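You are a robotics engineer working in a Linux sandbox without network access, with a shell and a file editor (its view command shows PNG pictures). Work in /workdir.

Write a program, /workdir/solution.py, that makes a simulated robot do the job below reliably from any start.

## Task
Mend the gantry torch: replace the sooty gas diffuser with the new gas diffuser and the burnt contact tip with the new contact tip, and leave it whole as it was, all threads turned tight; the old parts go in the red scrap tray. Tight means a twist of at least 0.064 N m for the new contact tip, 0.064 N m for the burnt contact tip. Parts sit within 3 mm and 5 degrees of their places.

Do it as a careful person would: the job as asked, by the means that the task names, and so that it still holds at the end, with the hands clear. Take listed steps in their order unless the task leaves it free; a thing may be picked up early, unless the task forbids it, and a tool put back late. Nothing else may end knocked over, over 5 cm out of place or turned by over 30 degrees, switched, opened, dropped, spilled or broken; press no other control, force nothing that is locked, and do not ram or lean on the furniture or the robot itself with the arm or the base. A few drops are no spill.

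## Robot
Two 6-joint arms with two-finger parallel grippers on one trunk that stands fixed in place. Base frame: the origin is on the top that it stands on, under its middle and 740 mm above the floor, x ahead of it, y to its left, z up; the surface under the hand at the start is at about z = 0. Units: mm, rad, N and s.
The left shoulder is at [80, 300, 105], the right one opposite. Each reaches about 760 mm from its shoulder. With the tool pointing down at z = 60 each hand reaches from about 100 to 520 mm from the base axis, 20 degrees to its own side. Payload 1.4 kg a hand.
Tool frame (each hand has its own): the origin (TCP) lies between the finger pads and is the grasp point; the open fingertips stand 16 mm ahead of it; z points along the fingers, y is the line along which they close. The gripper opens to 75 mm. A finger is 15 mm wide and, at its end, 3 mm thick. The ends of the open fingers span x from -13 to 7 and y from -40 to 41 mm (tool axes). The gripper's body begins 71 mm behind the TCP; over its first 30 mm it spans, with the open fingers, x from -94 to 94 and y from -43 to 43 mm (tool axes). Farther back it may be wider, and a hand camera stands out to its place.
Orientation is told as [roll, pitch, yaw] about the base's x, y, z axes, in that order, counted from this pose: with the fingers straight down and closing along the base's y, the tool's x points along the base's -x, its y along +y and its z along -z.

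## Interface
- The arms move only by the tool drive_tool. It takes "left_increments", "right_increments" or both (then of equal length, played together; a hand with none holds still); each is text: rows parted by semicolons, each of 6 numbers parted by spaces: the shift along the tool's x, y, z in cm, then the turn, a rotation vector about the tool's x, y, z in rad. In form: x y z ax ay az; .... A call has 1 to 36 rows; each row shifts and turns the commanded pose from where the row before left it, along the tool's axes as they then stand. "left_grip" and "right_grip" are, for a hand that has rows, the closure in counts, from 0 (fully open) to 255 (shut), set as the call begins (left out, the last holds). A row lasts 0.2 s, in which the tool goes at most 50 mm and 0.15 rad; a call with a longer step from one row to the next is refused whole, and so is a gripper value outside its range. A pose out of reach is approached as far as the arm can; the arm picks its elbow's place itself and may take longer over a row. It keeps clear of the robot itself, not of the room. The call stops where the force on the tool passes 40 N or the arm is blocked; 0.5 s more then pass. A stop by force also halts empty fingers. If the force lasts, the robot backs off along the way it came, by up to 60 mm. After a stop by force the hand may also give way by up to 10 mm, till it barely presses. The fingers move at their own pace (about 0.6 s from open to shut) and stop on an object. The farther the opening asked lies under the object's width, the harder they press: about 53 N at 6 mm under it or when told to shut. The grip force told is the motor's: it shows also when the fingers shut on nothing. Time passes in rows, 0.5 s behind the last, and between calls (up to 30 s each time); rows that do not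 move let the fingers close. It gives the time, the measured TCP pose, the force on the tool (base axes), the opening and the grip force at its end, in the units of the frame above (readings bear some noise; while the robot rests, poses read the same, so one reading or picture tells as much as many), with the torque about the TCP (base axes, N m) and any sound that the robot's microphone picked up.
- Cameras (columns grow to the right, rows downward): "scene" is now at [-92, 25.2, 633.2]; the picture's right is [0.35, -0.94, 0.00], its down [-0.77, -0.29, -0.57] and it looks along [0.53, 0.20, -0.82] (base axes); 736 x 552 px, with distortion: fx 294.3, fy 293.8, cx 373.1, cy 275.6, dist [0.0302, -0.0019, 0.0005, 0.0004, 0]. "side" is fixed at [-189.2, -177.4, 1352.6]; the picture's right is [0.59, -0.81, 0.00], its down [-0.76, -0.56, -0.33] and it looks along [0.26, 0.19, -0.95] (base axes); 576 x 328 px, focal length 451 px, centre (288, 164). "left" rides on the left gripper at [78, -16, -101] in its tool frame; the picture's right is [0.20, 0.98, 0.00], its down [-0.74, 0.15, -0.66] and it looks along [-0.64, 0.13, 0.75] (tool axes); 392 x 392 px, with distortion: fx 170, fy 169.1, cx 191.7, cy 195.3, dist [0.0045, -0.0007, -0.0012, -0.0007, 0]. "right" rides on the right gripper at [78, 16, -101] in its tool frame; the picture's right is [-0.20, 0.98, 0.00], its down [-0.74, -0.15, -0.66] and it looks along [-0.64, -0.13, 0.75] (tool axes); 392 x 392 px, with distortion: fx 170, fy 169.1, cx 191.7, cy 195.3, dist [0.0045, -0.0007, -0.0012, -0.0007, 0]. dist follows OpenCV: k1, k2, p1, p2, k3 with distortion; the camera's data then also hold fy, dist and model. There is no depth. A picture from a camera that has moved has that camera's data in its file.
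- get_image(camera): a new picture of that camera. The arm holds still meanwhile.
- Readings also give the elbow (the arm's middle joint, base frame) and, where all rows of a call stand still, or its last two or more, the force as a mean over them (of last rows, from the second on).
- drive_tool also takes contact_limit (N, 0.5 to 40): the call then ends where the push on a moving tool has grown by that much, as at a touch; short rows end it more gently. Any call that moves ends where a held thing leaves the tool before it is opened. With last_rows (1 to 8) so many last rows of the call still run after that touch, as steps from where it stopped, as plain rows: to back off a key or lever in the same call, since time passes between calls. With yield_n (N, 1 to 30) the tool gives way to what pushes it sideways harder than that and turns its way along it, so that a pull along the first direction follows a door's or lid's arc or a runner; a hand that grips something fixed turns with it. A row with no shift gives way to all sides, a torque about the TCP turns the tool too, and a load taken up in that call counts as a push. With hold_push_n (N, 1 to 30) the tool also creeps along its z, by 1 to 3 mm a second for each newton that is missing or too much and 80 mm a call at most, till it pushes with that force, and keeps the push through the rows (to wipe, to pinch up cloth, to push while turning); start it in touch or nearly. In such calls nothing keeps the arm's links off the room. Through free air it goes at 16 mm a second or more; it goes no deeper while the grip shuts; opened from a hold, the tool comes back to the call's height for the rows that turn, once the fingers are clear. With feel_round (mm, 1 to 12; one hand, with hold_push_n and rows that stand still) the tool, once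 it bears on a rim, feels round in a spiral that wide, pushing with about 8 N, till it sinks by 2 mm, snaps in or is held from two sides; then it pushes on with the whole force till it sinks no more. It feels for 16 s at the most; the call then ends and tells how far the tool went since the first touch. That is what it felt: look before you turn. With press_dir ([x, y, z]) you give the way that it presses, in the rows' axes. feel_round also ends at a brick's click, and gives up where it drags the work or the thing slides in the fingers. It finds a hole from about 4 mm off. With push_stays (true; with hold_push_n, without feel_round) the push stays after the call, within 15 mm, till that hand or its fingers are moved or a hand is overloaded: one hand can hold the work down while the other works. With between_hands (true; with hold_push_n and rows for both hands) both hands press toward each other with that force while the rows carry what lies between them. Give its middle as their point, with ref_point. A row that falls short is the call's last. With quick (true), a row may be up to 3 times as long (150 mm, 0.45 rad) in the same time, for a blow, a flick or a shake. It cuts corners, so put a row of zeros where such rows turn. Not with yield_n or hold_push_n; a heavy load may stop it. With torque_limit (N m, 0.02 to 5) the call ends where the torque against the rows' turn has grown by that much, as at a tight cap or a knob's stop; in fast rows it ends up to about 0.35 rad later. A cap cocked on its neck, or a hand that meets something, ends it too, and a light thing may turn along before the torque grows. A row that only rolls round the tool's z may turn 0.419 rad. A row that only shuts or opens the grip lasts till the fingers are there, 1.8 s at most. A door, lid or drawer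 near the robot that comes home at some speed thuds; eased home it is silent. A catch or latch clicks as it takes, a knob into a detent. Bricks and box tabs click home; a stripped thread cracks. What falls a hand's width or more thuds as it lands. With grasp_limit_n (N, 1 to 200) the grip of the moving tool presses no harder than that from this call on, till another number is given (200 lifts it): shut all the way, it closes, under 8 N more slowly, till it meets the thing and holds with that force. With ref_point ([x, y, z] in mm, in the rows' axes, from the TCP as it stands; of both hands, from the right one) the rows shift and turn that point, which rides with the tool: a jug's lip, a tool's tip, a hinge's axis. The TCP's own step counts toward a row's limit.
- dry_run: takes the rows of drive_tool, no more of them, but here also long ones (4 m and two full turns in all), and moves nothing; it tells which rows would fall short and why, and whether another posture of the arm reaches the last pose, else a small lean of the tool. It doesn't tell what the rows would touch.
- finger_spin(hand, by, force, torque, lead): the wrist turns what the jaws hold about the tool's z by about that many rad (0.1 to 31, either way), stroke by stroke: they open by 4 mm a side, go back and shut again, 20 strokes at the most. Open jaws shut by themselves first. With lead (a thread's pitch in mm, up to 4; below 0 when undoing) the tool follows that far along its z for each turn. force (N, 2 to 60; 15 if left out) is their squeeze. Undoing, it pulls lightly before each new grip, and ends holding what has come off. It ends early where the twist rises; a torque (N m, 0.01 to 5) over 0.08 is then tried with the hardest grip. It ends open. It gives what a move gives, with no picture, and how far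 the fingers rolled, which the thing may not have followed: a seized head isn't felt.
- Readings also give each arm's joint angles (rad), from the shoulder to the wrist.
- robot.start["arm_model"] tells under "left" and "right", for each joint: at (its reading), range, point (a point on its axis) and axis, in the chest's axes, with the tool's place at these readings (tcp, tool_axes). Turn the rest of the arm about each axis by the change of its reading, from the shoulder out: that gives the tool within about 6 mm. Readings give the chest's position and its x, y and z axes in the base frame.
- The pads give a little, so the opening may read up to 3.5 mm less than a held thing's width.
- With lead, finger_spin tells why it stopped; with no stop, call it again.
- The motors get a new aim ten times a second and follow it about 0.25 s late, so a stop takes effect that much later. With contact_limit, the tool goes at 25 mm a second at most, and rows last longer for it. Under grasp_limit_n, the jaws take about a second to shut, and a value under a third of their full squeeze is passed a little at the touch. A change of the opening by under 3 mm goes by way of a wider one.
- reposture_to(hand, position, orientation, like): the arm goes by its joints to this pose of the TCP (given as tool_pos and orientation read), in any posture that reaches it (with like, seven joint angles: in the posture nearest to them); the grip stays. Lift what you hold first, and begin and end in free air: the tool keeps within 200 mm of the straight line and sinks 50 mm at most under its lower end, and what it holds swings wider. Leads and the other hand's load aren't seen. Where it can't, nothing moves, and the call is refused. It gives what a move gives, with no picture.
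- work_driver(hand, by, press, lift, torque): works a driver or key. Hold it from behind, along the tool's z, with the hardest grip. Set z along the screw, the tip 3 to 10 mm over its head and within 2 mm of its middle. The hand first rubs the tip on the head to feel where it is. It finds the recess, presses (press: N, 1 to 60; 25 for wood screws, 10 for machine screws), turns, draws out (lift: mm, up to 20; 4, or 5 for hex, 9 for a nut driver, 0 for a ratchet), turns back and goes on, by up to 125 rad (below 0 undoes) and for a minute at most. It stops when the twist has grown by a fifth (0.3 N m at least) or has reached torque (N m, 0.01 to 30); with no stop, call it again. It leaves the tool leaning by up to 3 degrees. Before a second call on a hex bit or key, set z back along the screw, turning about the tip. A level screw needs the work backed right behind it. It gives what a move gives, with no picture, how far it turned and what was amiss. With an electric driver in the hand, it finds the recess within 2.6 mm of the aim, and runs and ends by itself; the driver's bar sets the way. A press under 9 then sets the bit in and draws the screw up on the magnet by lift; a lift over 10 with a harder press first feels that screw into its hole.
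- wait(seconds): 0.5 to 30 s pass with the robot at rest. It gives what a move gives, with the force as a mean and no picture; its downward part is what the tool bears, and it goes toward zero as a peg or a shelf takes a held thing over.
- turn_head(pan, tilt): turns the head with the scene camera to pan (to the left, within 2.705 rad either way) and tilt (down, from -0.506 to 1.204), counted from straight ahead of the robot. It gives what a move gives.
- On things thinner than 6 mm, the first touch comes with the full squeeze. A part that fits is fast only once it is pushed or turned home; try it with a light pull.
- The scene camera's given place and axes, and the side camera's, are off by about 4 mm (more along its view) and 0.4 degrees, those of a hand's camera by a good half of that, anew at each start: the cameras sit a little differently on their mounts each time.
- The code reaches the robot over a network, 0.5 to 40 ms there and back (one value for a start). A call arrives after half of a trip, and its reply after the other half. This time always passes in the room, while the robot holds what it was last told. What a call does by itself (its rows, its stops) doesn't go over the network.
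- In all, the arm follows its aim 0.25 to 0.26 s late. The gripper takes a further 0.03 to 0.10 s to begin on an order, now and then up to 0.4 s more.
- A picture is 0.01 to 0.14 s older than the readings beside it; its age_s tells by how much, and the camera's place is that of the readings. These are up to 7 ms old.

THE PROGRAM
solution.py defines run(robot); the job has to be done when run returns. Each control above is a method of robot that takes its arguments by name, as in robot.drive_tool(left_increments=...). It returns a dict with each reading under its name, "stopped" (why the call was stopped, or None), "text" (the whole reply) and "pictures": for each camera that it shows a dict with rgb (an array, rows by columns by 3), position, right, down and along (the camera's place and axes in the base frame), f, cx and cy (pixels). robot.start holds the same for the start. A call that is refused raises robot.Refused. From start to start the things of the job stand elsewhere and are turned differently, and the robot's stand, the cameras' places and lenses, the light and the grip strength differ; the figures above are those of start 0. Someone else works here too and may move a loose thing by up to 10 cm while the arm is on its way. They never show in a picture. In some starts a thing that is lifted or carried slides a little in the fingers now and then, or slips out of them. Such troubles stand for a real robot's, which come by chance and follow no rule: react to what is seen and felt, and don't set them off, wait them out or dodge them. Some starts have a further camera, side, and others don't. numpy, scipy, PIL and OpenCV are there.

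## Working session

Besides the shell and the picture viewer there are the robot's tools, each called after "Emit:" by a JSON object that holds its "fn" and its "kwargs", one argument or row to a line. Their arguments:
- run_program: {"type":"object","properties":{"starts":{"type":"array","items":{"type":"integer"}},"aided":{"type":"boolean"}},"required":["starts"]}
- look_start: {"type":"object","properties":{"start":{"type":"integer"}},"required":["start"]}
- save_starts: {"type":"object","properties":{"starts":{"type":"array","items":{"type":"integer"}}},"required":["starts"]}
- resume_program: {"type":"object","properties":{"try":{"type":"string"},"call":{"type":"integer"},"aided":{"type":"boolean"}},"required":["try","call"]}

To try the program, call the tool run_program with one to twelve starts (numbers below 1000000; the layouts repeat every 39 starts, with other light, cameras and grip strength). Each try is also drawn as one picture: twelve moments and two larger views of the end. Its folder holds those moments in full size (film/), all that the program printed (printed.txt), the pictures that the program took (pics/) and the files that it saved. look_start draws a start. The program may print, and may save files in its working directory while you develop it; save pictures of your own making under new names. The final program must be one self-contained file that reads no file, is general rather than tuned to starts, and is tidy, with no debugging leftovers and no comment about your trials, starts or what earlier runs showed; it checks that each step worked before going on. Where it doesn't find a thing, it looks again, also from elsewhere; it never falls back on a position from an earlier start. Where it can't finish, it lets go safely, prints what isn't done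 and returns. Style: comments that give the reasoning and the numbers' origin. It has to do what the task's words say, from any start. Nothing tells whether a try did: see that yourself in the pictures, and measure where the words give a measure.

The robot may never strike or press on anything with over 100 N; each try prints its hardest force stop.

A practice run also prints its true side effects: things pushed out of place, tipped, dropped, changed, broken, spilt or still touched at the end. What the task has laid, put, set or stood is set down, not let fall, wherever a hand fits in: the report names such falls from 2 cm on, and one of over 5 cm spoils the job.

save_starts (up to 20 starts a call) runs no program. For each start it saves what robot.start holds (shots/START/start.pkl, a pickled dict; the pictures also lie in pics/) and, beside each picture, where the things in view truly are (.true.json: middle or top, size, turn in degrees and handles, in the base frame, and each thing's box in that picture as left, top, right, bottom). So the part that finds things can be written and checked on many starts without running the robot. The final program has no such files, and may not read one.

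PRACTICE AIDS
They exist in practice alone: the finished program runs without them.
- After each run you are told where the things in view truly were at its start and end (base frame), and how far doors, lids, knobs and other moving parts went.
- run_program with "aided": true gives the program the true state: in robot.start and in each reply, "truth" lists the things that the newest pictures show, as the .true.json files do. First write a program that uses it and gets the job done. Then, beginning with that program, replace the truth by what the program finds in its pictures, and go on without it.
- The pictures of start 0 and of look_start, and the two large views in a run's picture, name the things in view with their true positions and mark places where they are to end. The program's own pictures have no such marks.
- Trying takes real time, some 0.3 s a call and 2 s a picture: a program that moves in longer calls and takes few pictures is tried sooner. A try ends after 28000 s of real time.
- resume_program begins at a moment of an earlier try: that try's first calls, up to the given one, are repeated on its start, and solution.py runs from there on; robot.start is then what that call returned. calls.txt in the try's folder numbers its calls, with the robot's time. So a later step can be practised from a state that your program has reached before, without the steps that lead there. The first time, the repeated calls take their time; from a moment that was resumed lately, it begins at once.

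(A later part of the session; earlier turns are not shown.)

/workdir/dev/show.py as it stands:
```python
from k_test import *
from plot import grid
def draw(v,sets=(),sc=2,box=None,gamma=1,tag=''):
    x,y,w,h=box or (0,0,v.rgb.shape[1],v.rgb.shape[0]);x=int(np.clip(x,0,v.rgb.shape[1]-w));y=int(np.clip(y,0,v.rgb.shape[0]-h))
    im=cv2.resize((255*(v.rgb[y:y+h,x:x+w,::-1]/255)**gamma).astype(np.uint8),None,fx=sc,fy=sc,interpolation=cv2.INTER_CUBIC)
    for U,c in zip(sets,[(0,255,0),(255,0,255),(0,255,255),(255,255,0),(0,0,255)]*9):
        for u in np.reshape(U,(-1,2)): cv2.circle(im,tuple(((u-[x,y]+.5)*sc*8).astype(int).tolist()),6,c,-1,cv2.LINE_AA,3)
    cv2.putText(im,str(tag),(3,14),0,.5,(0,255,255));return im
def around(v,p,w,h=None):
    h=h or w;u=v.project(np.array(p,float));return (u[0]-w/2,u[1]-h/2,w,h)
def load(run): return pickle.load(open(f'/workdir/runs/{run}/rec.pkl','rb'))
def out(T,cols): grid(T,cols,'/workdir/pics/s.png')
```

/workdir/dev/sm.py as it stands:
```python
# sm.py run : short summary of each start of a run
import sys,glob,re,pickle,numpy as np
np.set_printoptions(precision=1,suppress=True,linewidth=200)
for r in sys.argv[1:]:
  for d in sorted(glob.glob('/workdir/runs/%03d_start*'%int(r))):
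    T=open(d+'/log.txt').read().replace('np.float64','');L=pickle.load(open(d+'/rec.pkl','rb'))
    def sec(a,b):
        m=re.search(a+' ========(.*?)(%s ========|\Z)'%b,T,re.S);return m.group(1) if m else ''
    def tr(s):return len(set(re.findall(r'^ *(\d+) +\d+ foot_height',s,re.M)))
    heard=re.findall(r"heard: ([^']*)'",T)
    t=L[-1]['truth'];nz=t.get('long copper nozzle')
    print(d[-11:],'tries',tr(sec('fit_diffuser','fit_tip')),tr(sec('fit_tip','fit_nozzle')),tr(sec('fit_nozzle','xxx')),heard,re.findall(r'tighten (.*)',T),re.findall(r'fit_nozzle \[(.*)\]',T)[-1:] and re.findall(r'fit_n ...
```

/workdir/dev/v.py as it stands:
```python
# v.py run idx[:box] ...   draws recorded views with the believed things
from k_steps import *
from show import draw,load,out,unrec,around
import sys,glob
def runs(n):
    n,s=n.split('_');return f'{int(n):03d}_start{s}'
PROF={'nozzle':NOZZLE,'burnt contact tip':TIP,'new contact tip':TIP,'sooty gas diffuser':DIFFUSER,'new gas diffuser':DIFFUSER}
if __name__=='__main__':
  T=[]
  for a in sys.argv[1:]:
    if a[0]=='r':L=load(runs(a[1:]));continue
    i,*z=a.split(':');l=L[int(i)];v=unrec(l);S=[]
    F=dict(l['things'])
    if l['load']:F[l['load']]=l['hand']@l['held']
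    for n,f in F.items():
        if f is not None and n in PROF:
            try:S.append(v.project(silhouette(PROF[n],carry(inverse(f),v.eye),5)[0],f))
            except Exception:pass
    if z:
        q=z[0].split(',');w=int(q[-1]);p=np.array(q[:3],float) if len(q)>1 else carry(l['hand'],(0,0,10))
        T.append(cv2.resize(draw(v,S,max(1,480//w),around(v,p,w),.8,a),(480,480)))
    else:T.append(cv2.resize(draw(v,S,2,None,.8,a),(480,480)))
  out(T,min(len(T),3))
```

Emit:
{"fn": "run_program", "kwargs": {
  "starts": [93,94,95,96,97,98,99,100,101,102,103,104],
  "aided": true
}}

```text
start 93: the program ran to its end; ended at 1009 s after 463 calls; force stops 0; side effects: none; picture: runs/044_start93/film.png
truly, at the start (base frame, mm): new gas diffuser middle [158.0, -36.0, 10.0], turned 58.0 degrees; new contact tip middle [379.0, -206.0, 23.0], turned -18.0 degrees; long copper nozzle middle [280.0, -40.0, 103.0], turned -90.0 degrees; burnt contact tip middle [280.0, -40.0, 117.0], turned -90.0 degrees; scrap top [270.0, 260.0, 4.0], turned -90.0 degrees; red scrap tray middle [270.0, 260.0, 16.0], turned -90.0 degrees; leaflet middle [514.0, 21.0, 133.0], turned -94.0 degrees
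truly, at the end (base frame, mm): new gas diffuser middle [280.0, -40.0, 89.0], turned 75.0 degrees; new contact tip middle [280.0, -40.0, 117.0], turned 27.0 degrees; long copper nozzle middle [280.0, -40.0, 103.0], turned -90.0 degrees; sooty gas diffuser middle [270.0, 292.0, 14.0], turned -109.0 degrees; burnt contact tip middle [268.0, 230.0, 27.0], turned 3.0 degrees; scrap top [271.0, 260.0, 4.0], turned -90.0 degrees; red scrap tray middle [271.0, 260.0, 16.0], turned -90.0 degrees
The torch is mended.
calls 463 pics 47 time 1008.0 cpu 59

start 94: the program ran to its end; ended at 1019 s after 463 calls; force stops 0; side effects: none; picture: runs/044_start94/film.png
truly, at the start (base frame, mm): new gas diffuser middle [189.0, -250.0, 10.0], turned -127.0 degrees; new contact tip middle [140.0, -201.0, 23.0], turned -16.0 degrees; long copper nozzle middle [230.0, -140.0, 103.0], turned -90.0 degrees; scrap top [220.0, 160.0, 4.0], turned -90.0 degrees; red scrap tray middle [220.0, 160.0, 16.0], turned -90.0 degrees; leaflet middle [459.0, -74.0, 133.0], turned -91.0 degrees
truly, at the end (base frame, mm): new gas diffuser middle [230.0, -140.0, 89.0], turned -24.0 degrees; new contact tip middle [230.0, -140.0, 117.0], turned 30.0 degrees; long copper nozzle middle [230.0, -140.0, 103.0], turned -91.0 degrees; sooty gas diffuser middle [221.0, 162.0, 14.0], turned -31.0 degrees; burnt contact tip middle [222.0, 129.0, 27.0], turned -120.0 degrees; scrap top [220.0, 160.0, 4.0], turned -90.0 degrees; red scrap tray middle [220.0, 160.0, 16.0], turned -90.0 degrees; leaflet middle [459.0, -74.0, 133.0], turned -91.0 degrees
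The torch is mended.
calls 463 pics 46 time 1017.9 cpu 62

start 95: the program ran to its end; ended at 1042 s after 463 calls; force stops 0; side effects: none; picture: runs/044_start95/film.png
truly, at the start (base frame, mm): new gas diffuser middle [246.0, -266.0, 10.0], turned 17.0 degrees; new contact tip middle [245.0, -183.0, 23.0], turned -164.0 degrees; long copper nozzle middle [280.0, -90.0, 103.0], turned -90.0 degrees; scrap top [270.0, 210.0, 4.0], turned -90.0 degrees; red scrap tray middle [270.0, 210.0, 16.0], turned -90.0 degrees; leaflet middle [460.0, 33.0, 133.0], turned -94.0 degrees
truly, at the end (base frame, mm): new gas diffuser middle [280.0, -90.0, 89.0], turned 78.0 degrees; new contact tip middle [280.0, -90.0, 117.0], turned -147.0 degrees; long copper nozzle middle [280.0, -90.0, 103.0], turned -90.0 degrees; sooty gas diffuser middle [278.0, 245.0, 14.0], turned -29.0 degrees; burnt contact tip middle [272.0, 180.0, 27.0], turned -106.0 degrees; scrap top [274.0, 215.0, 4.0], turned -90.0 degrees; red scrap tray middle [274.0, 215.0, 16.0], turned -90.0 degrees
The torch is mended.
calls 463 pics 47 time 1041.0 cpu 58

start 96: the program ran to its end; ended at 991 s after 447 calls; force stops 0; side effects: none; picture: runs/044_start96/film.png
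truly, at the start (base frame, mm): new gas diffuser middle [147.0, 19.0, 10.0], turned -36.0 degrees; new contact tip middle [186.0, -28.0, 23.0], turned -94.0 degrees; long copper nozzle middle [280.0, -90.0, 103.0], turned -90.0 degrees; burnt contact tip middle [280.0, -90.0, 117.0], turned -90.0 degrees; scrap top [270.0, 210.0, 4.0], turned -90.0 degrees; red scrap tray middle [270.0, 210.0, 16.0], turned -90.0 degrees; leaflet middle [500.0, 43.0, 133.0], turned -78.0 degrees
truly, at the end (base frame, mm): new gas diffuser middle [280.0, -90.0, 89.0], turned -65.0 degrees; long copper nozzle middle [280.0, -89.0, 103.0], turned -90.0 degrees; sooty gas diffuser middle [272.0, 240.0, 14.0], turned -30.0 degrees; burnt contact tip middle [273.0, 186.0, 27.0], turned -120.0 degrees; scrap top [270.0, 210.0, 4.0], turned -90.0 degrees; red scrap tray middle [270.0, 210.0, 16.0], turned -90.0 degrees
The torch is mended.
calls 447 pics 46 time 990.1 cpu 59

start 97: the program ran to its end; ended at 1162 s after 563 calls; force stops 0; side effects: none; picture: runs/044_start97/film.png
truly, at the start (base frame, mm): new gas diffuser middle [227.0, -189.0, 10.0], turned 94.0 degrees; new contact tip middle [246.0, -114.0, 23.0], turned -51.0 degrees; long copper nozzle middle [280.0, -40.0, 103.0], turned -90.0 degrees; burnt contact tip middle [280.0, -40.0, 117.0], turned -90.0 degrees; scrap top [270.0, 260.0, 4.0], turned -90.0 degrees; red scrap tray middle [270.0, 260.0, 16.0], turned -90.0 degrees; leaflet middle [482.0, 84.0, 133.0], turned -78.0 degrees
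truly, at the end (base frame, mm): new gas diffuser middle [280.0, -40.0, 89.0], turned 140.0 degrees; new contact tip middle [280.0, -40.0, 117.0], turned -35.0 degrees; long copper nozzle middle [281.0, -39.0, 103.0], turned -90.0 degrees; sooty gas diffuser middle [273.0, 291.0, 14.0], turned -90.0 degrees; burnt contact tip middle [274.0, 231.0, 27.0], turned -16.0 degrees; scrap top [270.0, 260.0, 4.0], turned -90.0 degrees; red scrap tray middle [270.0, 260.0, 16.0], turned -90.0 degrees; leaflet middle [482.0, 84.0, 133.0], turned -78.0 degrees
The torch is mended.
calls 563 pics 50 time 1161.5 cpu 57

start 98: the program ran to its end; ended at 1016 s after 464 calls; force stops 0; side effects: none; picture: runs/044_start98/film.png
truly, at the start (base frame, mm): new gas diffuser middle [260.0, -217.0, 10.0], turned 142.0 degrees; new contact tip middle [366.0, -35.0, 23.0], turned 51.0 degrees; long copper nozzle middle [280.0, -140.0, 103.0], turned -90.0 degrees; burnt contact tip middle [280.0, -140.0, 117.0], turned -90.0 degrees; scrap top [270.0, 160.0, 4.0], turned -90.0 degrees; red scrap tray middle [270.0, 160.0, 16.0], turned -90.0 degrees; leaflet middle [507.0, -99.0, 133.0], turned -87.0 degrees
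truly, at the end (base frame, mm): new gas diffuser middle [280.0, -140.0, 89.0], turned 172.0 degrees; new contact tip middle [280.0, -140.0, 117.0], turned 100.0 degrees; long copper nozzle middle [280.0, -140.0, 103.0], turned -91.0 degrees; sooty gas diffuser middle [272.0, 161.0, 14.0], turned -44.0 degrees; burnt contact tip middle [272.0, 131.0, 27.0], turned -1.0 degrees; scrap top [270.0, 160.0, 4.0], turned -90.0 degrees; red scrap tray middle [270.0, 160.0, 16.0], turned -90.0 degrees; leaflet middle [507.0, -99.0, 133.0], turned -87.0 degrees
The torch is mended.
calls 464 pics 47 time 1015.2 cpu 56

start 99: the program ran to its end; ended at 1122 s after 503 calls; force stops 0; side effects: none; picture: runs/044_start99/film.png
truly, at the start (base frame, mm): new gas diffuser middle [147.0, 83.0, 10.0], turned 8.0 degrees; new contact tip middle [347.0, -121.0, 23.0], turned 115.0 degrees; long copper nozzle middle [280.0, 10.0, 103.0], turned -90.0 degrees; scrap top [270.0, 310.0, 4.0], turned -90.0 degrees; red scrap tray middle [270.0, 310.0, 16.0], turned -90.0 degrees; leaflet middle [503.0, 37.0, 133.0], turned -83.0 degrees
truly, at the end (base frame, mm): new gas diffuser middle [280.0, 10.0, 89.0], turned -29.0 degrees; new contact tip middle [280.0, 10.0, 117.0], turned 132.0 degrees; long copper nozzle middle [281.0, 10.0, 103.0], turned -89.0 degrees; sooty gas diffuser middle [270.0, 281.0, 14.0], turned -16.0 degrees; burnt contact tip middle [266.0, 340.0, 27.0], turned 43.0 degrees; scrap top [270.0, 310.0, 4.0], turned -90.0 degrees; red scrap tray middle [270.0, 310.0, 16.0], turned -90.0 degrees
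Trouble in the step 'put the nozzle back on': the nozzle is not home
The torch is mended.
calls 503 pics 52 time 1120.7 cpu 65

start 100: the program ran to its end; ended at 1116 s after 535 calls; force stops 0; side effects: none; picture: runs/044_start100/film.png
truly, at the start (base frame, mm): new gas diffuser middle [152.0, -9.0, 10.0], turned 5.0 degrees; new contact tip middle [116.0, -100.0, 23.0], turned -72.0 degrees; long copper nozzle middle [280.0, 60.0, 103.0], turned -90.0 degrees; scrap top [270.0, 360.0, 4.0], turned -90.0 degrees; red scrap tray middle [270.0, 360.0, 16.0], turned -90.0 degrees; leaflet middle [530.0, 123.0, 133.0], turned -103.0 degrees
truly, at the end (base frame, mm): new gas diffuser middle [280.0, 60.0, 89.0], turned 30.0 degrees; new contact tip middle [280.0, 60.0, 117.0], turned -30.0 degrees; long copper nozzle middle [281.0, 59.0, 104.0], turned -90.0 degrees; sooty gas diffuser middle [270.0, 334.0, 14.0], turned 0.0 degrees; burnt contact tip middle [264.0, 390.0, 27.0], turned 14.0 degrees; scrap top [270.0, 360.0, 4.0], turned -90.0 degrees; red scrap tray middle [270.0, 360.0, 16.0], turned -90.0 degrees; leaflet middle [530.0, 123.0, 133.0], turned -103.0 degrees
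The torch is mended.
calls 535 pics 49 time 1114.9 cpu 55

start 101: the program ran to its end; ended at 1010 s after 452 calls; force stops 0; side effects: none; picture: runs/044_start101/film.png
truly, at the start (base frame, mm): new gas diffuser middle [120.0, 7.0, 10.0], turned 32.0 degrees; new contact tip middle [142.0, -194.0, 23.0], turned 112.0 degrees; long copper nozzle middle [230.0, 110.0, 103.0], turned -90.0 degrees; scrap top [220.0, 410.0, 4.0], turned -90.0 degrees; red scrap tray middle [220.0, 410.0, 16.0], turned -90.0 degrees; leaflet middle [433.0, 112.0, 133.0], turned -92.0 degrees
truly, at the end (base frame, mm): new gas diffuser middle [230.0, 110.0, 89.0], turned 78.0 degrees; new contact tip middle [230.0, 110.0, 117.0], turned -168.0 degrees; long copper nozzle middle [230.0, 110.0, 103.0], turned -90.0 degrees; sooty gas diffuser middle [221.0, 380.0, 14.0], turned 15.0 degrees; burnt contact tip middle [218.0, 441.0, 27.0], turned 64.0 degrees; scrap top [220.0, 410.0, 4.0], turned -90.0 degrees; red scrap tray middle [220.0, 410.0, 16.0], turned -90.0 degrees; leaflet middle [433.0, 112.0, 133.0], turned -92.0 degrees
The torch is mended.
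calls 452 pics 47 time 1009.2 cpu 60

start 102: the program ran to its end; ended at 1097 s after 503 calls; force stops 0; side effects: none; picture: runs/044_start102/film.png
truly, at the start (base frame, mm): new gas diffuser middle [217.0, -117.0, 10.0], turned 46.0 degrees; new contact tip middle [119.0, 19.0, 23.0], turned 94.0 degrees; long copper nozzle middle [280.0, -40.0, 103.0], turned -90.0 degrees; scrap top [270.0, 260.0, 4.0], turned -90.0 degrees; red scrap tray middle [270.0, 260.0, 16.0], turned -90.0 degrees; leaflet middle [438.0, 74.0, 133.0], turned -89.0 degrees
truly, at the end (base frame, mm): new gas diffuser middle [280.0, -40.0, 89.0], turned 46.0 degrees; new contact tip middle [280.0, -40.0, 117.0], turned 62.0 degrees; long copper nozzle middle [280.0, -40.0, 103.0], turned -90.0 degrees; sooty gas diffuser middle [276.0, 290.0, 14.0], turned -32.0 degrees; burnt contact tip middle [273.0, 233.0, 27.0], turned 20.0 degrees; scrap top [273.0, 259.0, 4.0], turned -90.0 degrees; red scrap tray middle [273.0, 259.0, 16.0], turned -90.0 degrees; leaflet middle [438.0, 74.0, 133.0], turned -89.0 degrees
The torch is mended.
calls 503 pics 50 time 1095.9 cpu 61

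start 103: the program ran to its end; ended at 1604 s after 755 calls; force stops 0; side effects: none; picture: runs/044_start103/film.png
truly, at the start (base frame, mm): new gas diffuser middle [96.0, -139.0, 10.0], turned 133.0 degrees; new contact tip middle [278.0, -232.0, 23.0], turned 36.0 degrees; long copper nozzle middle [280.0, -140.0, 103.0], turned -90.0 degrees; scrap top [270.0, 160.0, 4.0], turned -90.0 degrees; leaflet middle [498.0, -192.0, 133.0], turned -93.0 degrees; red scrap tray middle [270.0, 160.0, 16.0], turned -90.0 degrees
truly, at the end (base frame, mm): new gas diffuser middle [280.0, -140.0, 89.0], turned 135.0 degrees; new contact tip middle [280.0, -140.0, 117.0], turned 50.0 degrees; long copper nozzle middle [281.0, -140.0, 103.0], turned -89.0 degrees; sooty gas diffuser middle [271.0, 190.0, 14.0], turned -120.0 degrees; burnt contact tip middle [270.0, 130.0, 27.0], turned -1.0 degrees; scrap top [270.0, 160.0, 4.0], turned -90.0 degrees; red scrap tray middle [270.0, 160.0, 16.0], turned -90.0 degrees; leaflet middle [498.0, -192.0, 133.0], turned -93.0 degrees
Trouble in the step 'put the sooty gas diffuser in the scrap tray': the sooty gas diffuser is not in the fingers
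Trouble in the step 'put the sooty gas diffuser in the scrap tray': the sooty gas diffuser is not to be found
Trouble in the step 'put the sooty gas diffuser in the scrap tray': the sooty gas diffuser is no longer there
The torch is mended.
calls 755 pics 115 time 1602.7 cpu 125

start 104: the program ran to its end; ended at 1058 s after 480 calls; force stops 0; side effects: none; picture: runs/044_start104/film.png
truly, at the start (base frame, mm): new gas diffuser middle [250.0, -188.0, 10.0], turned 108.0 degrees; new contact tip middle [345.0, -128.0, 23.0], turned 40.0 degrees; long copper nozzle middle [280.0, -40.0, 103.0], turned -90.0 degrees; burnt contact tip middle [280.0, -40.0, 117.0], turned -90.0 degrees; scrap top [270.0, 260.0, 4.0], turned -90.0 degrees; red scrap tray middle [270.0, 260.0, 16.0], turned -90.0 degrees; leaflet middle [519.0, -14.0, 133.0], turned -95.0 degrees
truly, at the end (base frame, mm): new gas diffuser middle [280.0, -40.0, 89.0], turned 152.0 degrees; new contact tip middle [280.0, -40.0, 117.0], turned 34.0 degrees; long copper nozzle middle [281.0, -39.0, 104.0], turned -91.0 degrees; sooty gas diffuser middle [272.0, 292.0, 14.0], turned -90.0 degrees; burnt contact tip middle [272.0, 232.0, 27.0], turned 15.0 degrees; scrap top [272.0, 260.0, 4.0], turned -90.0 degrees; red scrap tray middle [272.0, 260.0, 16.0], turned -90.0 degrees
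The torch is mended.
calls 480 pics 47 time 1056.7 cpu 59
```

```bash
cd /workdir/dev; sed -i "s/re.search(a+' ========(.\*?)(%s ========|\\\\Z)'/re.search(a+r' ========(.*?)(%s ========|\\\\Z)'/" sm.py; python3 sm.py 44 2>/dev/null| cut -c1-250; sed -n '/take_nozzle_off =/,/fit_diffuser =/p' ../runs/044_start103/log.txt | grep -v "swing_back\|sees scrap\|sees tip rack\|sees burnt\|sees new\|shut_on.*o1[012]\.\|holds_fast" | cut -c1-170 | awk 'NR<50 || /TROUBLE|====|approach|lift|bring|let_go|sooty gas diffuser \[/' 
```

```text
44_start100 tries 10 1 2 ['pop', 'snap'] ['[0.13, 0.03, 0.06, 0.2] friction 0.03'] 1.5 (-90.0, 2) [] oor 0 dry 0 settle 5
44_start101 tries 2 1 2 ['pop', 'snap'] ['[0.14, 0.16, 0.02, -0.03, 0.19] friction 0.03'] 0.7 (-90.0, 1) [] oor 0 dry 1 settle 2
44_start102 tries 2 1 2 ['pop', 'snap'] ['[(0.08), (-0.03), (0.09), (0.19)] friction 0.04'] 1. (-90.0, 0) [] oor 0 dry 0 settle 5
44_start103 tries 2 1 2 ['pop', 'snap'] ['[(0.03), (-0.01), (0.14), (0.19)] friction 0.04'] 1.3 (-89.0, 2) ['the sooty gas diffuser is not in the fingers', 'the sooty gas diffuser is not to be found', 'the sooty gas diffuser is not to be found', 'the
44_start104 tries 2 1 2 ['pop', 'snap'] ['[0.15, 0.15, 0.06, -0.04, 0.15, 0.19] friction 0.03'] 0.6 (-91.0, 2) [] oor 0 dry 0 settle 2
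044_start93 tries 2 1 2 ['pop', 'snap'] ['[-0.05, 0.24] friction 0.03'] 0.3 (-90.0, 0) [] oor 0 dry 0 settle 3
044_start94 tries 2 1 2 ['pop', 'snap'] ['[0.03, 0.16, 0.11, 0.01, 0.04, 0.18] friction 0.03'] 0.2 (-91.0, 0) [] oor 0 dry 0 settle 3
044_start95 tries 2 1 3 ['pop', 'snap'] ['[(0.18)] friction 0.04'] 0.5 (-90.0, 0) [] oor 0 dry 0 settle 0
044_start96 tries 2 1 3 ['pop', 'snap'] ['[(0.13), (0.03), (0.0), (0.22)] friction 0.04'] 0.7 (-90.0, 1) [] oor 0 dry 0 settle 2
044_start97 tries 2 1 2 ['pop', 'snap'] ['[0.02, 0.2] friction 0.03'] 1.1 (-90.0, 2) [] oor 0 dry 0 settle 2
044_start98 tries 2 1 2 ['pop', 'snap'] ['[0.14, 0.03, -0.04, 0.18] friction 0.03'] -0.9 (-91.0, 0) [] oor 0 dry 0 settle 3
044_start99 tries 2 1 2 ['pop', 'snap'] ['[0.13, 0.1, -0.06, 0.14, 0.11, 0.03, 0.0, 0.18] friction 0.03'] 0.4 (-89.0, 2) ['the new gas diffuser lies otherwise than it seemed', 'the nozzle is not home'] oor 0 dry 0 settle 3
  30   74 take_nozzle_off ========
  33   80 survey #7
  36   90 approach nozzle cost8 op45 arc0 r [ -3.7  -2.8 218.9] h45 l0.41 o46.1
  37   90 sight_torch #8 True r [ -2.6  -3.4 218.3] h44 l0.41 o46.1 sd0.3
  41   99 shut_on r [ -3.   -2.8 123.4] h45 l0.41 o26.9 F[ 0.2 -0.1 -0.1]
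  42  102    !! drive_tool ['heard: pop'] None
  42  102 lift r [ -4.9  -3.8 217. ] h44 l0.41 o26.9
  45  108 sight_torch #9 True r [-133.5  138.5  127.1] h45 l0.39 o26.9 sd0.7 load err [ 1.2 -0.2 -0.4]
  45  108 measure_load [ 0.1  0.2  1.3  0.2 -0.1 -0. ] 72 -> err [ 1.3 -0.1  0.9]
  45  108 bring r [-133.5  138.5  127.1] h45 l0.39 o26.9 goal [-127.1  143.2    0. ]
  47  113 let_go r [-130.7  137.9   58.5] h45 l0.40 o26.9 foot [-127.9  140.2    1.3] F[-0.2 -0.1  1.6]
  50  118 search nozzle
  54  129 sees nozzle [-127.3  140.1   38. ] up fit1.03 err [-0.3  0.1  0. ]
  54  129 survey #10
  54  129 scrap ======== burnt contact tip
  55  129 sees nozzle [-127.5  140.1   38. ] up fit1.03 err [-0.5  0.1  0. ]
  55  129 survey #11
  58  142 approach burnt contact tip cost11 op28 arc9 r [ -0.2   3.9 170. ] h-29 l0.43 o28.1
  59  142 sight_torch #12 True r [  0.    3.8 169.9] h-29 l0.43 o28.1 sd0.3
  89  217 sight_torch #13 True r [ -3.    1.9 121.8] h-29 l0.42 o27.3 sd0.2
 117  287 sight_torch #14 True r [ -4.    1.6 122.8] h-30 l0.42 o28.1 sd0.2
 151  368 sight_torch #15 True r [ -3.7   2.4 124.8] h-29 l0.42 o27.8 sd0.2
 157  382 lift r [ -0.5  -3.9 170. ] h89 l0.42 o11.0
 160  388 sight_torch #16 False r [-12.  268.  110.2] h60 l0.43 o11.0 sd1.8 load err [ 2.2  0.9 -1.5]
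 160  388 measure_load [ 0.2 -0.3  1.3  0.2 -0.1  0. ] 27 -> err [ 2.6  0.8 -0.2]
 160  388 bring r [-12.  268.  110.2] h60 l0.43 o11.0 goal [ -8.  270.4   4. ]
 162  394 let_go r [-10.8 267.1  30.3] h59 l0.43 o11.0 foot [ -8.1 271.2   4.5] F[-1.5 -2.8  0.6]
 166  399 sight_torch #17 False r [-11.2 267.3  91.9] h60 l0.41 o24.1 sd1.9
 166  399 check_scrapped 0.91
 166  399 scrap ======== sooty gas diffuser
 169  407 sees nozzle [-127.2  140.2   38. ] up fit1.03 err [-0.2  0.2  0. ]
 169  407 survey #18
 172  419 approach sooty gas diffuser cost18 op38 arc0 l [-11.7  -2.1 147.9] h-60 l0.42 o38.0
 173  419 sight_torch #19 True l [-12.3  -2.3 147. ] h-60 l0.42 o38.0 sd0.2
 182  434 settle [ 1.5 -1.2 13. ] [-0.4  0.5  7.5] [ 1.1 -1.8  7.5] [ 0.3 -1.1  6.1] [-0.5  0.2  1.6] [-0.8  0.2 -0.9] [ 0.9 -2.4  3.7] [ 1.5 -1.7  2.8] [-0.9  1.1 -2.1]
 183  437 TROUBLE the sooty gas diffuser is not in the fingers
 183  437 recover ========
 188  450 scrap ======== sooty gas diffuser
 188  450 search sooty gas diffuser
 189  450 sees nozzle [-127.2  140.1   38. ] up fit1.03 err [-0.2  0.1  0. ]
 189  450 sees sooty gas diffuser NO (true None)
 189  450 survey #20
 192  459 sight_torch #21 True r [-60.5 -30.9 173.9] h30 l0.32 o24.1 sd0.3
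 192  459 sees sooty gas diffuser NO (true None)
 195  465 sight_torch #22 True r [ -1.8 -44.8 140.7] h89 l0.31 o24.1 sd0.3
 195  465 sees sooty gas diffuser [-73.9 308.4  10. ] lying119 fit0.63 err False
 199  474 sight_torch #23 True r [-142.2  271.3  169.2] h30 l0.61 o24.1 sd0.7
 199  474 sees sooty gas diffuser NO (true None)
 202  478 sight_torch #24 True r [-120.5  231.4  160.4] h59 l0.44 o24.1 sd0.6
 280  635 TROUBLE the sooty gas diffuser is not to be found
 284  650 approach nozzle cost0 op45 arc0 l [-128.4  141.   134.4] h-76 l0.28 o45.8
 291  662 lift l [-126.8  146.   125.9] h-74 l0.25 o26.8
 294  667 bring l [121.8 251.8 132.7] h-74 l0.26 o26.8 goal [123.2 242.6   0. ]
 296  672 let_go l [120.2 246.7  61. ] h-74 l0.27 o26.8 foot [120.8 243.9   1.4] F[-2.   0.3  2.1]
 378  834 TROUBLE the sooty gas diffuser is not to be found
 378  834 recover ========
 379  836 scrap ======== sooty gas diffuser
 383  849 approach sooty gas diffuser cost0 op38 arc0 l [-127.6  146.9   94.3] h-75 l0.28 o38.1
 384  849 TROUBLE the sooty gas diffuser is no longer there
 384  849 recover ========
 387  859 scrap ======== sooty gas diffuser
 464 1005 TROUBLE the sooty gas diffuser is not to be found
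 468 1014 approach nozzle cost0 op45 arc0 l [122.1 245.  135. ] h-60 l0.29 o45.9
 478 1031 lift l [117.9 248.6 124.9] h-61 l0.26 o27.6
 481 1035 bring l [-128.9  146.4  126.7] h-60 l0.25 o27.6 goal [-127.1  143.2    0. ]
 483 1040 let_go l [-130.2  148.8   58.7] h-60 l0.27 o27.6 foot [-128.6  146.2    0.7] F[ 0.2 -0.1  4.6]
 489 1053 sees sooty gas diffuser [119.3 244.5  10. ] up fit0.82 err [-0.7 -0.5  0. ]
 492 1062 approach sooty gas diffuser cost0 op38 arc0 l [114.8 239.4  98.2] h-30 l0.29 o37.6
 493 1062 sees sooty gas diffuser [119.9 245.5  10. ] up fit0.87 err [-0.1  0.5  0. ]
 495 1065 sees sooty gas diffuser [120.6 244.1  10. ] up fit1.01 err [ 0.6 -0.9  0. ]
 504 1082 lift l [118.4 246.   87.5] h-30 l0.27 o19.0
 507 1086 bring l [-10.6 332.2  98.1] h-59 l0.28 o19.0 goal [ -8.  330.4   4. ]
 509 1091 let_go l [-10.9 331.7  24.7] h-60 l0.28 o19.0 foot [ -9.3 329.4   4.6] F[-0.8  0.3  5.5]
 513 1096 fit_diffuser ========
```

```bash
cd /workdir/dev; for d in 044_start99 042_start75; do sed -n '/fit_nozzle =/,$p' ../runs/$d/log.txt | grep -v "sees \|survey" | cut -c1-170 | tail -24 | head -20; done; grep -h "let_go.*foot  F" ../runs/04[1-4]*/log.txt | cut -c12-120 | awk '{print}' | sort | head -80
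```

```text
 447 1000 foot_height [-1.2 -0.2 87.7] F[-0.3 -0.9 -1.1]
 447 1000 foot_height [-1.2 -0.2 87.7] F[-0.3 -0.9 -1.1]
 448 1002 foot_height [-0.5 -0.2 75.6] F[ 0.4 -0.1  1.4]
 448 1002 let_go l [ -1.3   3.2 134.1] h-74 l0.29 o27.0 foot [-0.5 -0.2 75.6] F[ 0.4 -0.1  1.4]
 456 1024 approach nozzle cost11 op45 arc0 l [ -1.9   1.1 231.3] h-60 l0.43 o45.7
 457 1024 sight_torch #45 True l [ -1.7   1.1 231.4] h-60 l0.43 o45.7 sd0.3
 466 1039 settle [ 1.6 -0.5 -0.8] [ 0.5 -0.5  0.7] [-1.3 -0.6  0.3] [-0.8 -0.5  0.3] [-1.5 -0.9  0.3] [-1.5 -0.9 -0.1] [-1.1 -0.6 -0. ] [-1.4 -0.6 -0.1] [-1.1 -0.3 -0.1]
 467 1042 shut_on l [ -1.1   3.9 134. ] h-59 l0.43 o27.7 F[ 0.2 -1.6  0.6]
 475 1064 let_go l [ -1.2   0.7 127.1] h-60 l0.51 o27.4 foot  F[-5.3  4.5 16.9]
 479 1069 sight_torch #46 True l [  4.1   3.2 180.8] h-59 l0.51 o40.6 sd0.3
 479 1069 TROUBLE the nozzle is not home
 479 1069 recover ========
 482 1078 fit_nozzle ========
 486 1088 approach nozzle cost11 op45 arc0 l [ -3.2   0.5 227.1] h-45 l0.28 o45.5
 487 1088 sight_torch #48 True l [ -3.2   0.3 227.3] h-45 l0.28 o45.5 sd0.2
 490 1096 shut_on l [ -2.6   2.2 128.9] h-45 l0.28 o26.7 F[ 1.  -2.6 -0.2]
 494 1106    !! drive_tool ['heard: snap'] None
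 495 1108 let_go l [ -3.2   3.1 124.3] h-45 l0.33 o26.7 foot  F[-3.2  2.1 11.6]
 499 1114 sight_torch #49 True l [  2.3   6.  181.6] h-44 l0.33 o40.9 sd0.2
 499 1114 fit_nozzle [-0.1  0.1  0.4  0.2  0.1 -0. ] 121
 411  886 settle [0.8 0.9 0.5] [0.7 0.9 0.8] [-1.2 -1.2 -2.6] [0.8 0.1 0.2] [0.7 0.2 0.2] [0.6 0.3 0.2] [0.5 0.5 0.2] [0.9 0.  0.2] [0.8 0.1 0.1]
 412  889 foot_height [-0.4 -0.1 92.1] F[-0.2 -1.1 -1.4]
 412  889 foot_height [-0.4 -0.1 92.1] F[-0.2 -1.1 -1.4]
 413  891 foot_height [-0.3  0.4 74.9] F[0.9 0.5 1.2]
 413  891 let_go r [ -3.4  -2.5 133.1] h44 l0.43 o27.3 foot [-0.3  0.4 74.9] F[0.9 0.5 1.2]
 421  912 approach nozzle cost11 op45 arc0 r [ -4.2   1.  231. ] h45 l0.43 o45.8
 422  912 sight_torch #43 True r [ -3.7   0.8 230.7] h45 l0.43 o45.8 sd0.2
 426  921 shut_on r [ -3.6  -3.  133.2] h43 l0.42 o27.6 F[ 0.1  0.2 -0.1]
 434  943 let_go r [ -2.5  -0.5 126.7] h45 l0.51 o27.6 foot  F[-5.2 -5.1 17.4]
 438  949 sight_torch #44 True r [ -1.5  -0.4 181.1] h45 l0.52 o40.7 sd0.2
 438  949 TROUBLE the nozzle is not home
 438  949 recover ========
 441  958 fit_nozzle ========
 445  968 approach nozzle cost12 op45 arc0 r [ -4.8   2.2 225.4] h60 l0.42 o45.5
 446  968 sight_torch #46 True r [ -4.3   1.9 225.4] h60 l0.42 o45.5 sd0.2
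 453  981 shut_on r [ -2.9  -3.5 128.4] h58 l0.42 o27.3 F[ 0.9 -0.9  1.2]
 457  991    !! drive_tool ['heard: snap'] None
 458  994 let_go r [ -3.5  -3.2 124.8] h59 l0.47 o27.3 foot  F[-3.5 -4.6 15.4]
 462  999 sight_torch #47 True r [ -2.1  -3.  178.5] h59 l0.48 o41.0 sd0.2
 462  999 fit_nozzle [-0.1 -0.1  0.9 -0.7 -0.4 -0. ] 124
et_go l [ -1.    1.5 125.1] h-59 l0.33 o27.7 foot  F[-1.   0.4 12.3]
et_go l [ -1.2   0.7 127.1] h-60 l0.51 o27.4 foot  F[-5.3  4.5 16.9]
et_go l [ -1.3   1.6 127. ] h-60 l0.51 o27.3 foot  F[-3.8  3.1 14.8]
et_go l [ -1.3   1.7 123.5] h-60 l0.31 o27.6 foot  F[-1.1 -0.1 10.5]
et_go l [ -1.6   2.7 123.6] h-44 l0.45 o26.8 foot  F[-1.7  1.3 13.1]
et_go l [ -1.8   1.1 125. ] h-45 l0.32 o26.5 foot  F[-1.3 -0.9 12.7]
et_go l [ -2.1   0.2 122.9] h-45 l0.51 o27.0 foot  F[-5.   4.8 16. ]
et_go l [ -2.3   1.5 120.3] h-60 l0.49 o27.6 foot  F[-4.3  7.  20.1]
et_go l [ -2.3   2.2 124.6] h-45 l0.48 o27.0 foot  F[-2.3  2.  11.9]
et_go l [ -2.3   2.3 125.2] h-44 l0.32 o26.9 foot  F[ 0.7 -0.8 12.2]
et_go l [ -2.4   0.6 127.5] h-45 l0.50 o27.1 foot  F[-5.8  7.2 15.6]
et_go l [ -3.2   3.1 124.3] h-45 l0.33 o26.7 foot  F[-3.2  2.1 11.6]
et_go l [ -3.7   1.3 124.4] h-45 l0.50 o26.8 foot  F[-6.5  6.3 19.7]
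et_go r [ -0.7  -1.6 124. ] h30 l0.32 o27.7 foot  F[-1.2  0.4 12.9]
et_go r [ -0.9  -0.9 122.6] h30 l0.50 o27.4 foot  F[-7.6 -5.2 20.2]
et_go r [ -1.   -1.4 121.7] h29 l0.49 o27.8 foot  F[-7.6 -3.7 23.4]
et_go r [ -1.1  -2.1 125.6] h60 l0.46 o27.5 foot  F[-0.8  0.   9.3]
et_go r [ -1.2  -1.5 123.9] h44 l0.48 o27.0 foot  F[-4.3 -4.1 14. ]
et_go r [ -1.2  -1.8 124.7] h44 l0.48 o26.9 foot  F[-3.9 -4.1 14.2]
et_go r [ -1.4  -1.6 124.5] h45 l0.47 o26.9 foot  F[-1.3 -2.9 10.9]
et_go r [ -1.5  -0.7 123.4] h44 l0.32 o27.3 foot  F[-1.6 -0.2  7.9]
et_go r [ -1.5  -1.5 127.6] h45 l0.50 o26.6 foot  F[-3.4 -4.5 16.1]
et_go r [ -1.5  -2.1 124.2] h45 l0.46 o26.9 foot  F[-2.2 -2.3 10.1]
et_go r [ -1.6  -0.6 124.9] h45 l0.50 o27.4 foot  F[-4.8 -5.1 18. ]
et_go r [ -1.6  -0.8 125.2] h45 l0.51 o27.0 foot  F[-4.5 -4.  18.2]
et_go r [ -1.6  -1.4 124. ] h44 l0.46 o26.8 foot  F[-0.3  0.1  9.6]
et_go r [ -1.8  -1.3 124.4] h45 l0.32 o26.9 foot  F[-2.3 -1.  13.2]
et_go r [ -1.9   0.1 122.3] h30 l0.49 o27.5 foot  F[-5.5 -4.6 23.3]
et_go r [ -1.9  -1.3 123.7] h44 l0.46 o27.3 foot  F[-1.8 -2.2 11.3]
et_go r [ -1.9  -1.9 124.6] h45 l0.46 o26.7 foot  F[-3.5 -2.7 12.5]
et_go r [ -2.   -2.8 124.9] h45 l0.46 o26.7 foot  F[-3.4 -1.2 10.8]
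et_go r [ -2.1  -0.8 123.8] h30 l0.48 o27.5 foot  F[-4.2 -3.9 16. ]
et_go r [ -2.1  -1.4 123.1] h30 l0.46 o27.5 foot  F[-5.6 -2.7 15.9]
et_go r [ -2.2  -0.7 123.9] h60 l0.50 o27.5 foot  F[-5.  -6.9 16.8]
et_go r [ -2.2  -1.5 124.1] h60 l0.30 o27.5 foot  F[ 0.1 -1.6 11.5]
et_go r [ -2.2  -1.9 123.1] h30 l0.47 o27.3 foot  F[-2.2 -2.4 13.6]
et_go r [ -2.2  -2.2 125.2] h44 l0.45 o26.7 foot  F[-1.8 -0.5  8.6]
et_go r [ -2.2  -2.4 124.7] h45 l0.47 o27.3 foot  F[-2.  -0.4 12.1]
et_go r [ -2.3  -1.7 122.6] h45 l0.46 o26.8 foot  F[-1.9 -1.9 11.1]
et_go r [ -2.5  -0.5 126.7] h45 l0.51 o27.6 foot  F[-5.2 -5.1 17.4]
et_go r [ -2.6  -1.6 125.1] h45 l0.31 o26.6 foot  F[-1.5  0.6 10.9]
et_go r [ -2.7  -2.3 122.3] h45 l0.46 o27.0 foot  F[-0.2  0.2 12.8]
et_go r [ -2.8  -1.1 123.1] h60 l0.46 o27.6 foot  F[-1.2 -2.1 11.1]
et_go r [ -2.8  -1.6 124.3] h29 l0.31 o27.6 foot  F[-0.3  0.3 12.6]
et_go r [ -2.8  -1.7 123.9] h45 l0.33 o26.8 foot  F[-0.8 -1.2 12.8]
et_go r [ -2.8  -2.3 124. ] h29 l0.31 o27.5 foot  F[-0.4  0.3 12.4]
et_go r [ -2.8  -2.9 123.5] h45 l0.46 o26.6 foot  F[-0.7 -0.1 11.8]
et_go r [ -3.   -1.8 123.5] h45 l0.45 o26.8 foot  F[-2.1 -2.1  9.4]
et_go r [ -3.   -2.2 123.6] h45 l0.45 o26.8 foot  F[-1.4 -2.5 12.7]
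et_go r [ -3.   -2.4 123.7] h45 l0.46 o27.0 foot  F[-2.4 -2.1 13.3]
et_go r [ -3.5  -3.2 124.8] h59 l0.47 o27.3 foot  F[-3.5 -4.6 15.4]
et_go r [ -3.9  -3.3 123. ] h45 l0.32 o27.2 foot  F[-1.  -0.5 14.9]
```

```bash
cd /workdir/dev; grep -l "sooty gas diffuser is not in the fingers" ../runs/*/log.txt; ls -d ../runs/0[234]*/log.txt | wc -l; sed -n '/ 280  635/,/ 513 1096/p' ../runs/044_start103/log.txt | grep -v "sees scrap\|sees tip rack\|sees burnt\|sees new\|NO (true None\|sight_torch" | cut -c1-170 | head -50; python3 - <<'E'
import pickle,numpy as np
np.set_printoptions(precision=1,suppress=True,linewidth=200)
L=pickle.load(open('/workdir/runs/044_start103/rec.pkl','rb'))
for i,l in enumerate(L[:85]):
    t=l['truth'].get('sooty gas diffuser')
    if t: print(i,l['n'],l['load'],t,l['truth'].get('long copper nozzle'))
E
```

```text
../runs/036_start20/log.txt
../runs/036_start25/log.txt
../runs/044_start103/log.txt
126
 280  635 TROUBLE the sooty gas diffuser is not to be found
 281  635 sees nozzle [-127.3  140.1   38. ] up fit1.03 err [-0.3  0.1  0. ]
 281  635 survey #41
 284  650 approach nozzle cost0 op45 arc0 l [-128.4  141.   134.4] h-76 l0.28 o45.8
 285  650 sees nozzle [-127.4  140.7   38. ] up fit1.00 err [-0.4  0.7  0. ]
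 287  652 sees nozzle [-127.7  140.7   38. ] up fit1.02 err [-0.7  0.7  0. ]
 290  659 shut_on l [-128.1  143.9   60. ] h-74 l0.28 o26.8 F[-1.1  1.5  0.3]
 291  662 lift l [-126.8  146.   125.9] h-74 l0.25 o26.8
 294  667 measure_load [ 0.1  0.1  0.5 -0.   0.  -0. ] 86 -> err [-0.3  1.   1.1]
 294  667 bring l [121.8 251.8 132.7] h-74 l0.26 o26.8 goal [123.2 242.6   0. ]
 296  672 let_go l [120.2 246.7  61. ] h-74 l0.27 o26.8 foot [120.8 243.9   1.4] F[-2.   0.3  2.1]
 299  677 search sooty gas diffuser
 302  682 sees nozzle [122.  244.1  38. ] up fit0.96 err [1.  0.1 0. ]
 302  682 survey #45
 378  834 TROUBLE the sooty gas diffuser is not to be found
 378  834 recover ========
 379  836 scrap ======== sooty gas diffuser
 380  836 sees nozzle [121.9 244.1  38. ] up fit0.96 err [0.9 0.1 0. ]
 380  836 survey #62
 383  849 approach sooty gas diffuser cost0 op38 arc0 l [-127.6  146.9   94.3] h-75 l0.28 o38.1
 384  849 TROUBLE the sooty gas diffuser is no longer there
 384  849 recover ========
 387  859 scrap ======== sooty gas diffuser
 387  859 search sooty gas diffuser
 388  859 sees nozzle [122.2 244.1  38. ] up fit0.96 err [1.2 0.1 0. ]
 388  859 survey #64
 464 1005 TROUBLE the sooty gas diffuser is not to be found
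 465 1005 sees nozzle [121.9 244.2  38. ] up fit0.95 err [0.9 0.2 0. ]
 465 1005 survey #81
 468 1014 approach nozzle cost0 op45 arc0 l [122.1 245.  135. ] h-60 l0.29 o45.9
 469 1014 sees nozzle [121.  244.3  38. ] up fit1.00 err [0.  0.3 0. ]
 471 1017 sees nozzle [121.  244.6  38. ] up fit1.02 err [-0.   0.6  0. ]
 477 1028 shut_on l [119.1 247.5  59.2] h-60 l0.28 o27.6 F[-1.5  1.2 -0.6]
 478 1031 lift l [117.9 248.6 124.9] h-61 l0.26 o27.6
 481 1035 measure_load [ 0.6  0.   1.3 -0.  -0.1  0. ] 86 -> err [-0.2  0.5  0.7]
 481 1035 bring l [-128.9  146.4  126.7] h-60 l0.25 o27.6 goal [-127.1  143.2    0. ]
 483 1040 let_go l [-130.2  148.8   58.7] h-60 l0.27 o27.6 foot [-128.6  146.2    0.7] F[ 0.2 -0.1  4.6]
 486 1045 search sooty gas diffuser
 489 1053 sees nozzle [-127.8  146.5   38. ] up fit1.04 err [ 0.2 -0.5  0. ]
 489 1053 sees sooty gas diffuser [119.3 244.5  10. ] up fit0.82 err [-0.7 -0.5  0. ]
 489 1053 survey #85
 492 1062 approach sooty gas diffuser cost0 op38 arc0 l [114.8 239.4  98.2] h-30 l0.29 o37.6
 493 1062 sees sooty gas diffuser [119.9 245.5  10. ] up fit0.87 err [-0.1  0.5  0. ]
 495 1065 sees sooty gas diffuser [120.6 244.1  10. ] up fit1.01 err [ 0.6 -0.9  0. ]
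 503 1079 shut_on l [118.3 245.6  21. ] h-29 l0.28 o19.0 F[-0.3  0.1  0.5]
 504 1082 lift l [118.4 246.   87.5] h-30 l0.27 o19.0
 507 1086 measure_load [ 0.1  0.3  0.8  0.   0.  -0. ] 32 -> err [-0.1 -0.1 -0. ]
 507 1086 bring l [-10.6 332.2  98.1] h-59 l0.28 o19.0 goal [ -8.  330.4   4. ]
 509 1091 let_go l [-10.9 331.7  24.7] h-60 l0.28 o19.0 foot [ -9.3 329.4   4.6] F[-0.8  0.3  5.5]
84 481 nozzle (array([120., 245.,  10.]), -90.0, 0) (array([-127.,  143.,  106.]), -90.0, 2)
```

```bash
cd /workdir/dev; sed -n '/fit_diffuser =/,/fit_tip =/p' ../runs/044_start100/log.txt | grep -v "sees scrap\|sees tip rack\|sees burnt\|sees sooty\|sees noz\|sees new con" | cut -c1-190 | uniq; python3 v.py r44_100 26:90 27:90 28:90 
```

```text
 209  470 fit_diffuser ========
 212  474 sees new gas diffuser [-127.2  -68.6   10. ] up fit1.03 err [0.8 0.4 0. ]
 212  474 survey #22
 216  490 approach new gas diffuser cost11 op38 arc0 l [-129.6  -74.5   88.8] h-75 l0.27 o37.8
 217  490 sight_torch #23 True l [-128.7  -74.5   89.6] h-75 l0.27 o37.8 sd0.4
 217  490 sees new gas diffuser [-127.8  -68.4   10. ] up fit1.03 err [0.2 0.6 0. ]
 219  493 sight_torch #24 True l [-126.6  -69.8   41.5] h-74 l0.27 o37.8 sd0.4
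 219  493 sees new gas diffuser [-127.7  -69.1   10. ] up fit1.03 err [ 0.3 -0.1  0. ]
 228  508 settle [0.4 0.6 3.5] [-0.1  0.3  3.1] [ 0.1 -0.2  3.2] [ 1.1 -0.9  3.3] [ 0.1 -1.2  3.2] [ 0.1 -1.1  3.2] [ 0.4 -0.8  3.2] [ 0.  -0.6  2.9] [-0.6 -0.7  2.9]
 229  510 shut_on l [-127.7  -66.    18. ] h-74 l0.25 o19.0 F[-1.   1.8  0.7]
 230  513 lift l [-126.6  -71.7   95.3] h-75 l0.27 o19.0
 233  516 sight_torch #25 True l [ -1.2   2.  141.7] h-44 l0.24 o19.0 sd0.2 load err [ 0.9 -1.  -0.3]
 233  516 measure_load [ 0.1 -0.  -1.1  0.   0.  -0. ] 24 -> err [ 0.9 -1.1 -1.3]
 233  516 bring l [ -1.2   2.  141.7] h-44 l0.24 o19.0 goal [ 0.  0. 79.]
 235  518 sight_torch #26 True l [ -0.8   1.6 127. ] h-44 l0.26 o19.0 sd0.2 load err [ 0.4 -1.6 -1.1]
 242  529 settle [-1.5  0.6 -1.9] [ 0.8 -0.2  0.3] [-1.2  2.2  0. ] [-0.9  1.8  0.1] [-0.7  1.3  0.1] [-0.5  1.3  0.1] [ 1.1  0.4 -0. ] [ 0.7  0.  -0. ]
 249  540 foot_height [ -0.8   0.2 100.3] F[ 2.6 -0.6  6.4]
 249  540 foot_height [ -1.4   0.7 100.9] F[ 2.6 -0.6  6.4]
 259  556 settle [0.6 0.8 0.4] [-0.5  0.3  0.4] [-0.2  0.6  0.4] [-0.2  0.5  0.4] [-0.4  0.4  0.4] [-0.3  0.5  0.3] [-0.4  0.4  0.3] [-0.5  0.3  0.3] [-0.2  0.7  0.3]
 260  558 foot_height [ -0.6   0.  100.8] F[ 1.1 -0.9  2. ]
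 260  558 foot_height [ -0.8   0.2 101. ] F[ 1.1 -0.9  2. ]
 266  568 foot_height [ -0.1  -0.9 100.4] F[-0.4  0.7  2.1]
 269  574 foot_height [ -1.8   1.7 101.2] F[ 0.5 -1.8  4.9]
 273  581 foot_height [ -0.6   0.6 101.3] F[0.4 0.  4.7]
 276  585 sight_torch #27 True l [ -0.9   2.5 144.1] h-45 l0.27 o19.0 sd0.2 load err [-0.5 -1.1 -0.1]
 276  585 measure_load [ 0.1  0.1 -0.2  0.   0.  -0. ] 24 -> err [-0.4 -1.2 -0.3]
 278  587 sight_torch #28 True l [ -0.3  -2.2 123.4] h-45 l0.25 o19.0 sd0.2 load err [ 0.1  0.2 -0. ]
 282  594 foot_height [  1.4  -1.2 101. ] F[ 3.3 -1.3  6.4]
 286  601 foot_height [ -3.2   2.6 100.7] F[ 1.5 -0.2  4.4]
 290  608 foot_height [  0.2   1.2 100.8] F[ 0.5 -0.2  4.1]
 297  620 foot_height [-0.9 -1.7 93.6] F[ 0.6 -0.7 -0.1]
 298  622 foot_height [-1.2 -1.1 78.6] F[ 0.3 -1.5  1.8]
 298  622 let_go l [-2.6  0.4 97. ] h-44 l0.25 o19.0 foot [-1.2 -1.1 78.6] F[ 0.3 -1.5  1.8]
 302  627 sight_torch #29 True l [ -1.6   1.2 152.6] h-45 l0.25 o33.0 sd0.2
 302  627 check_on_torch 0.64
 302  627 fit_tip ========
```

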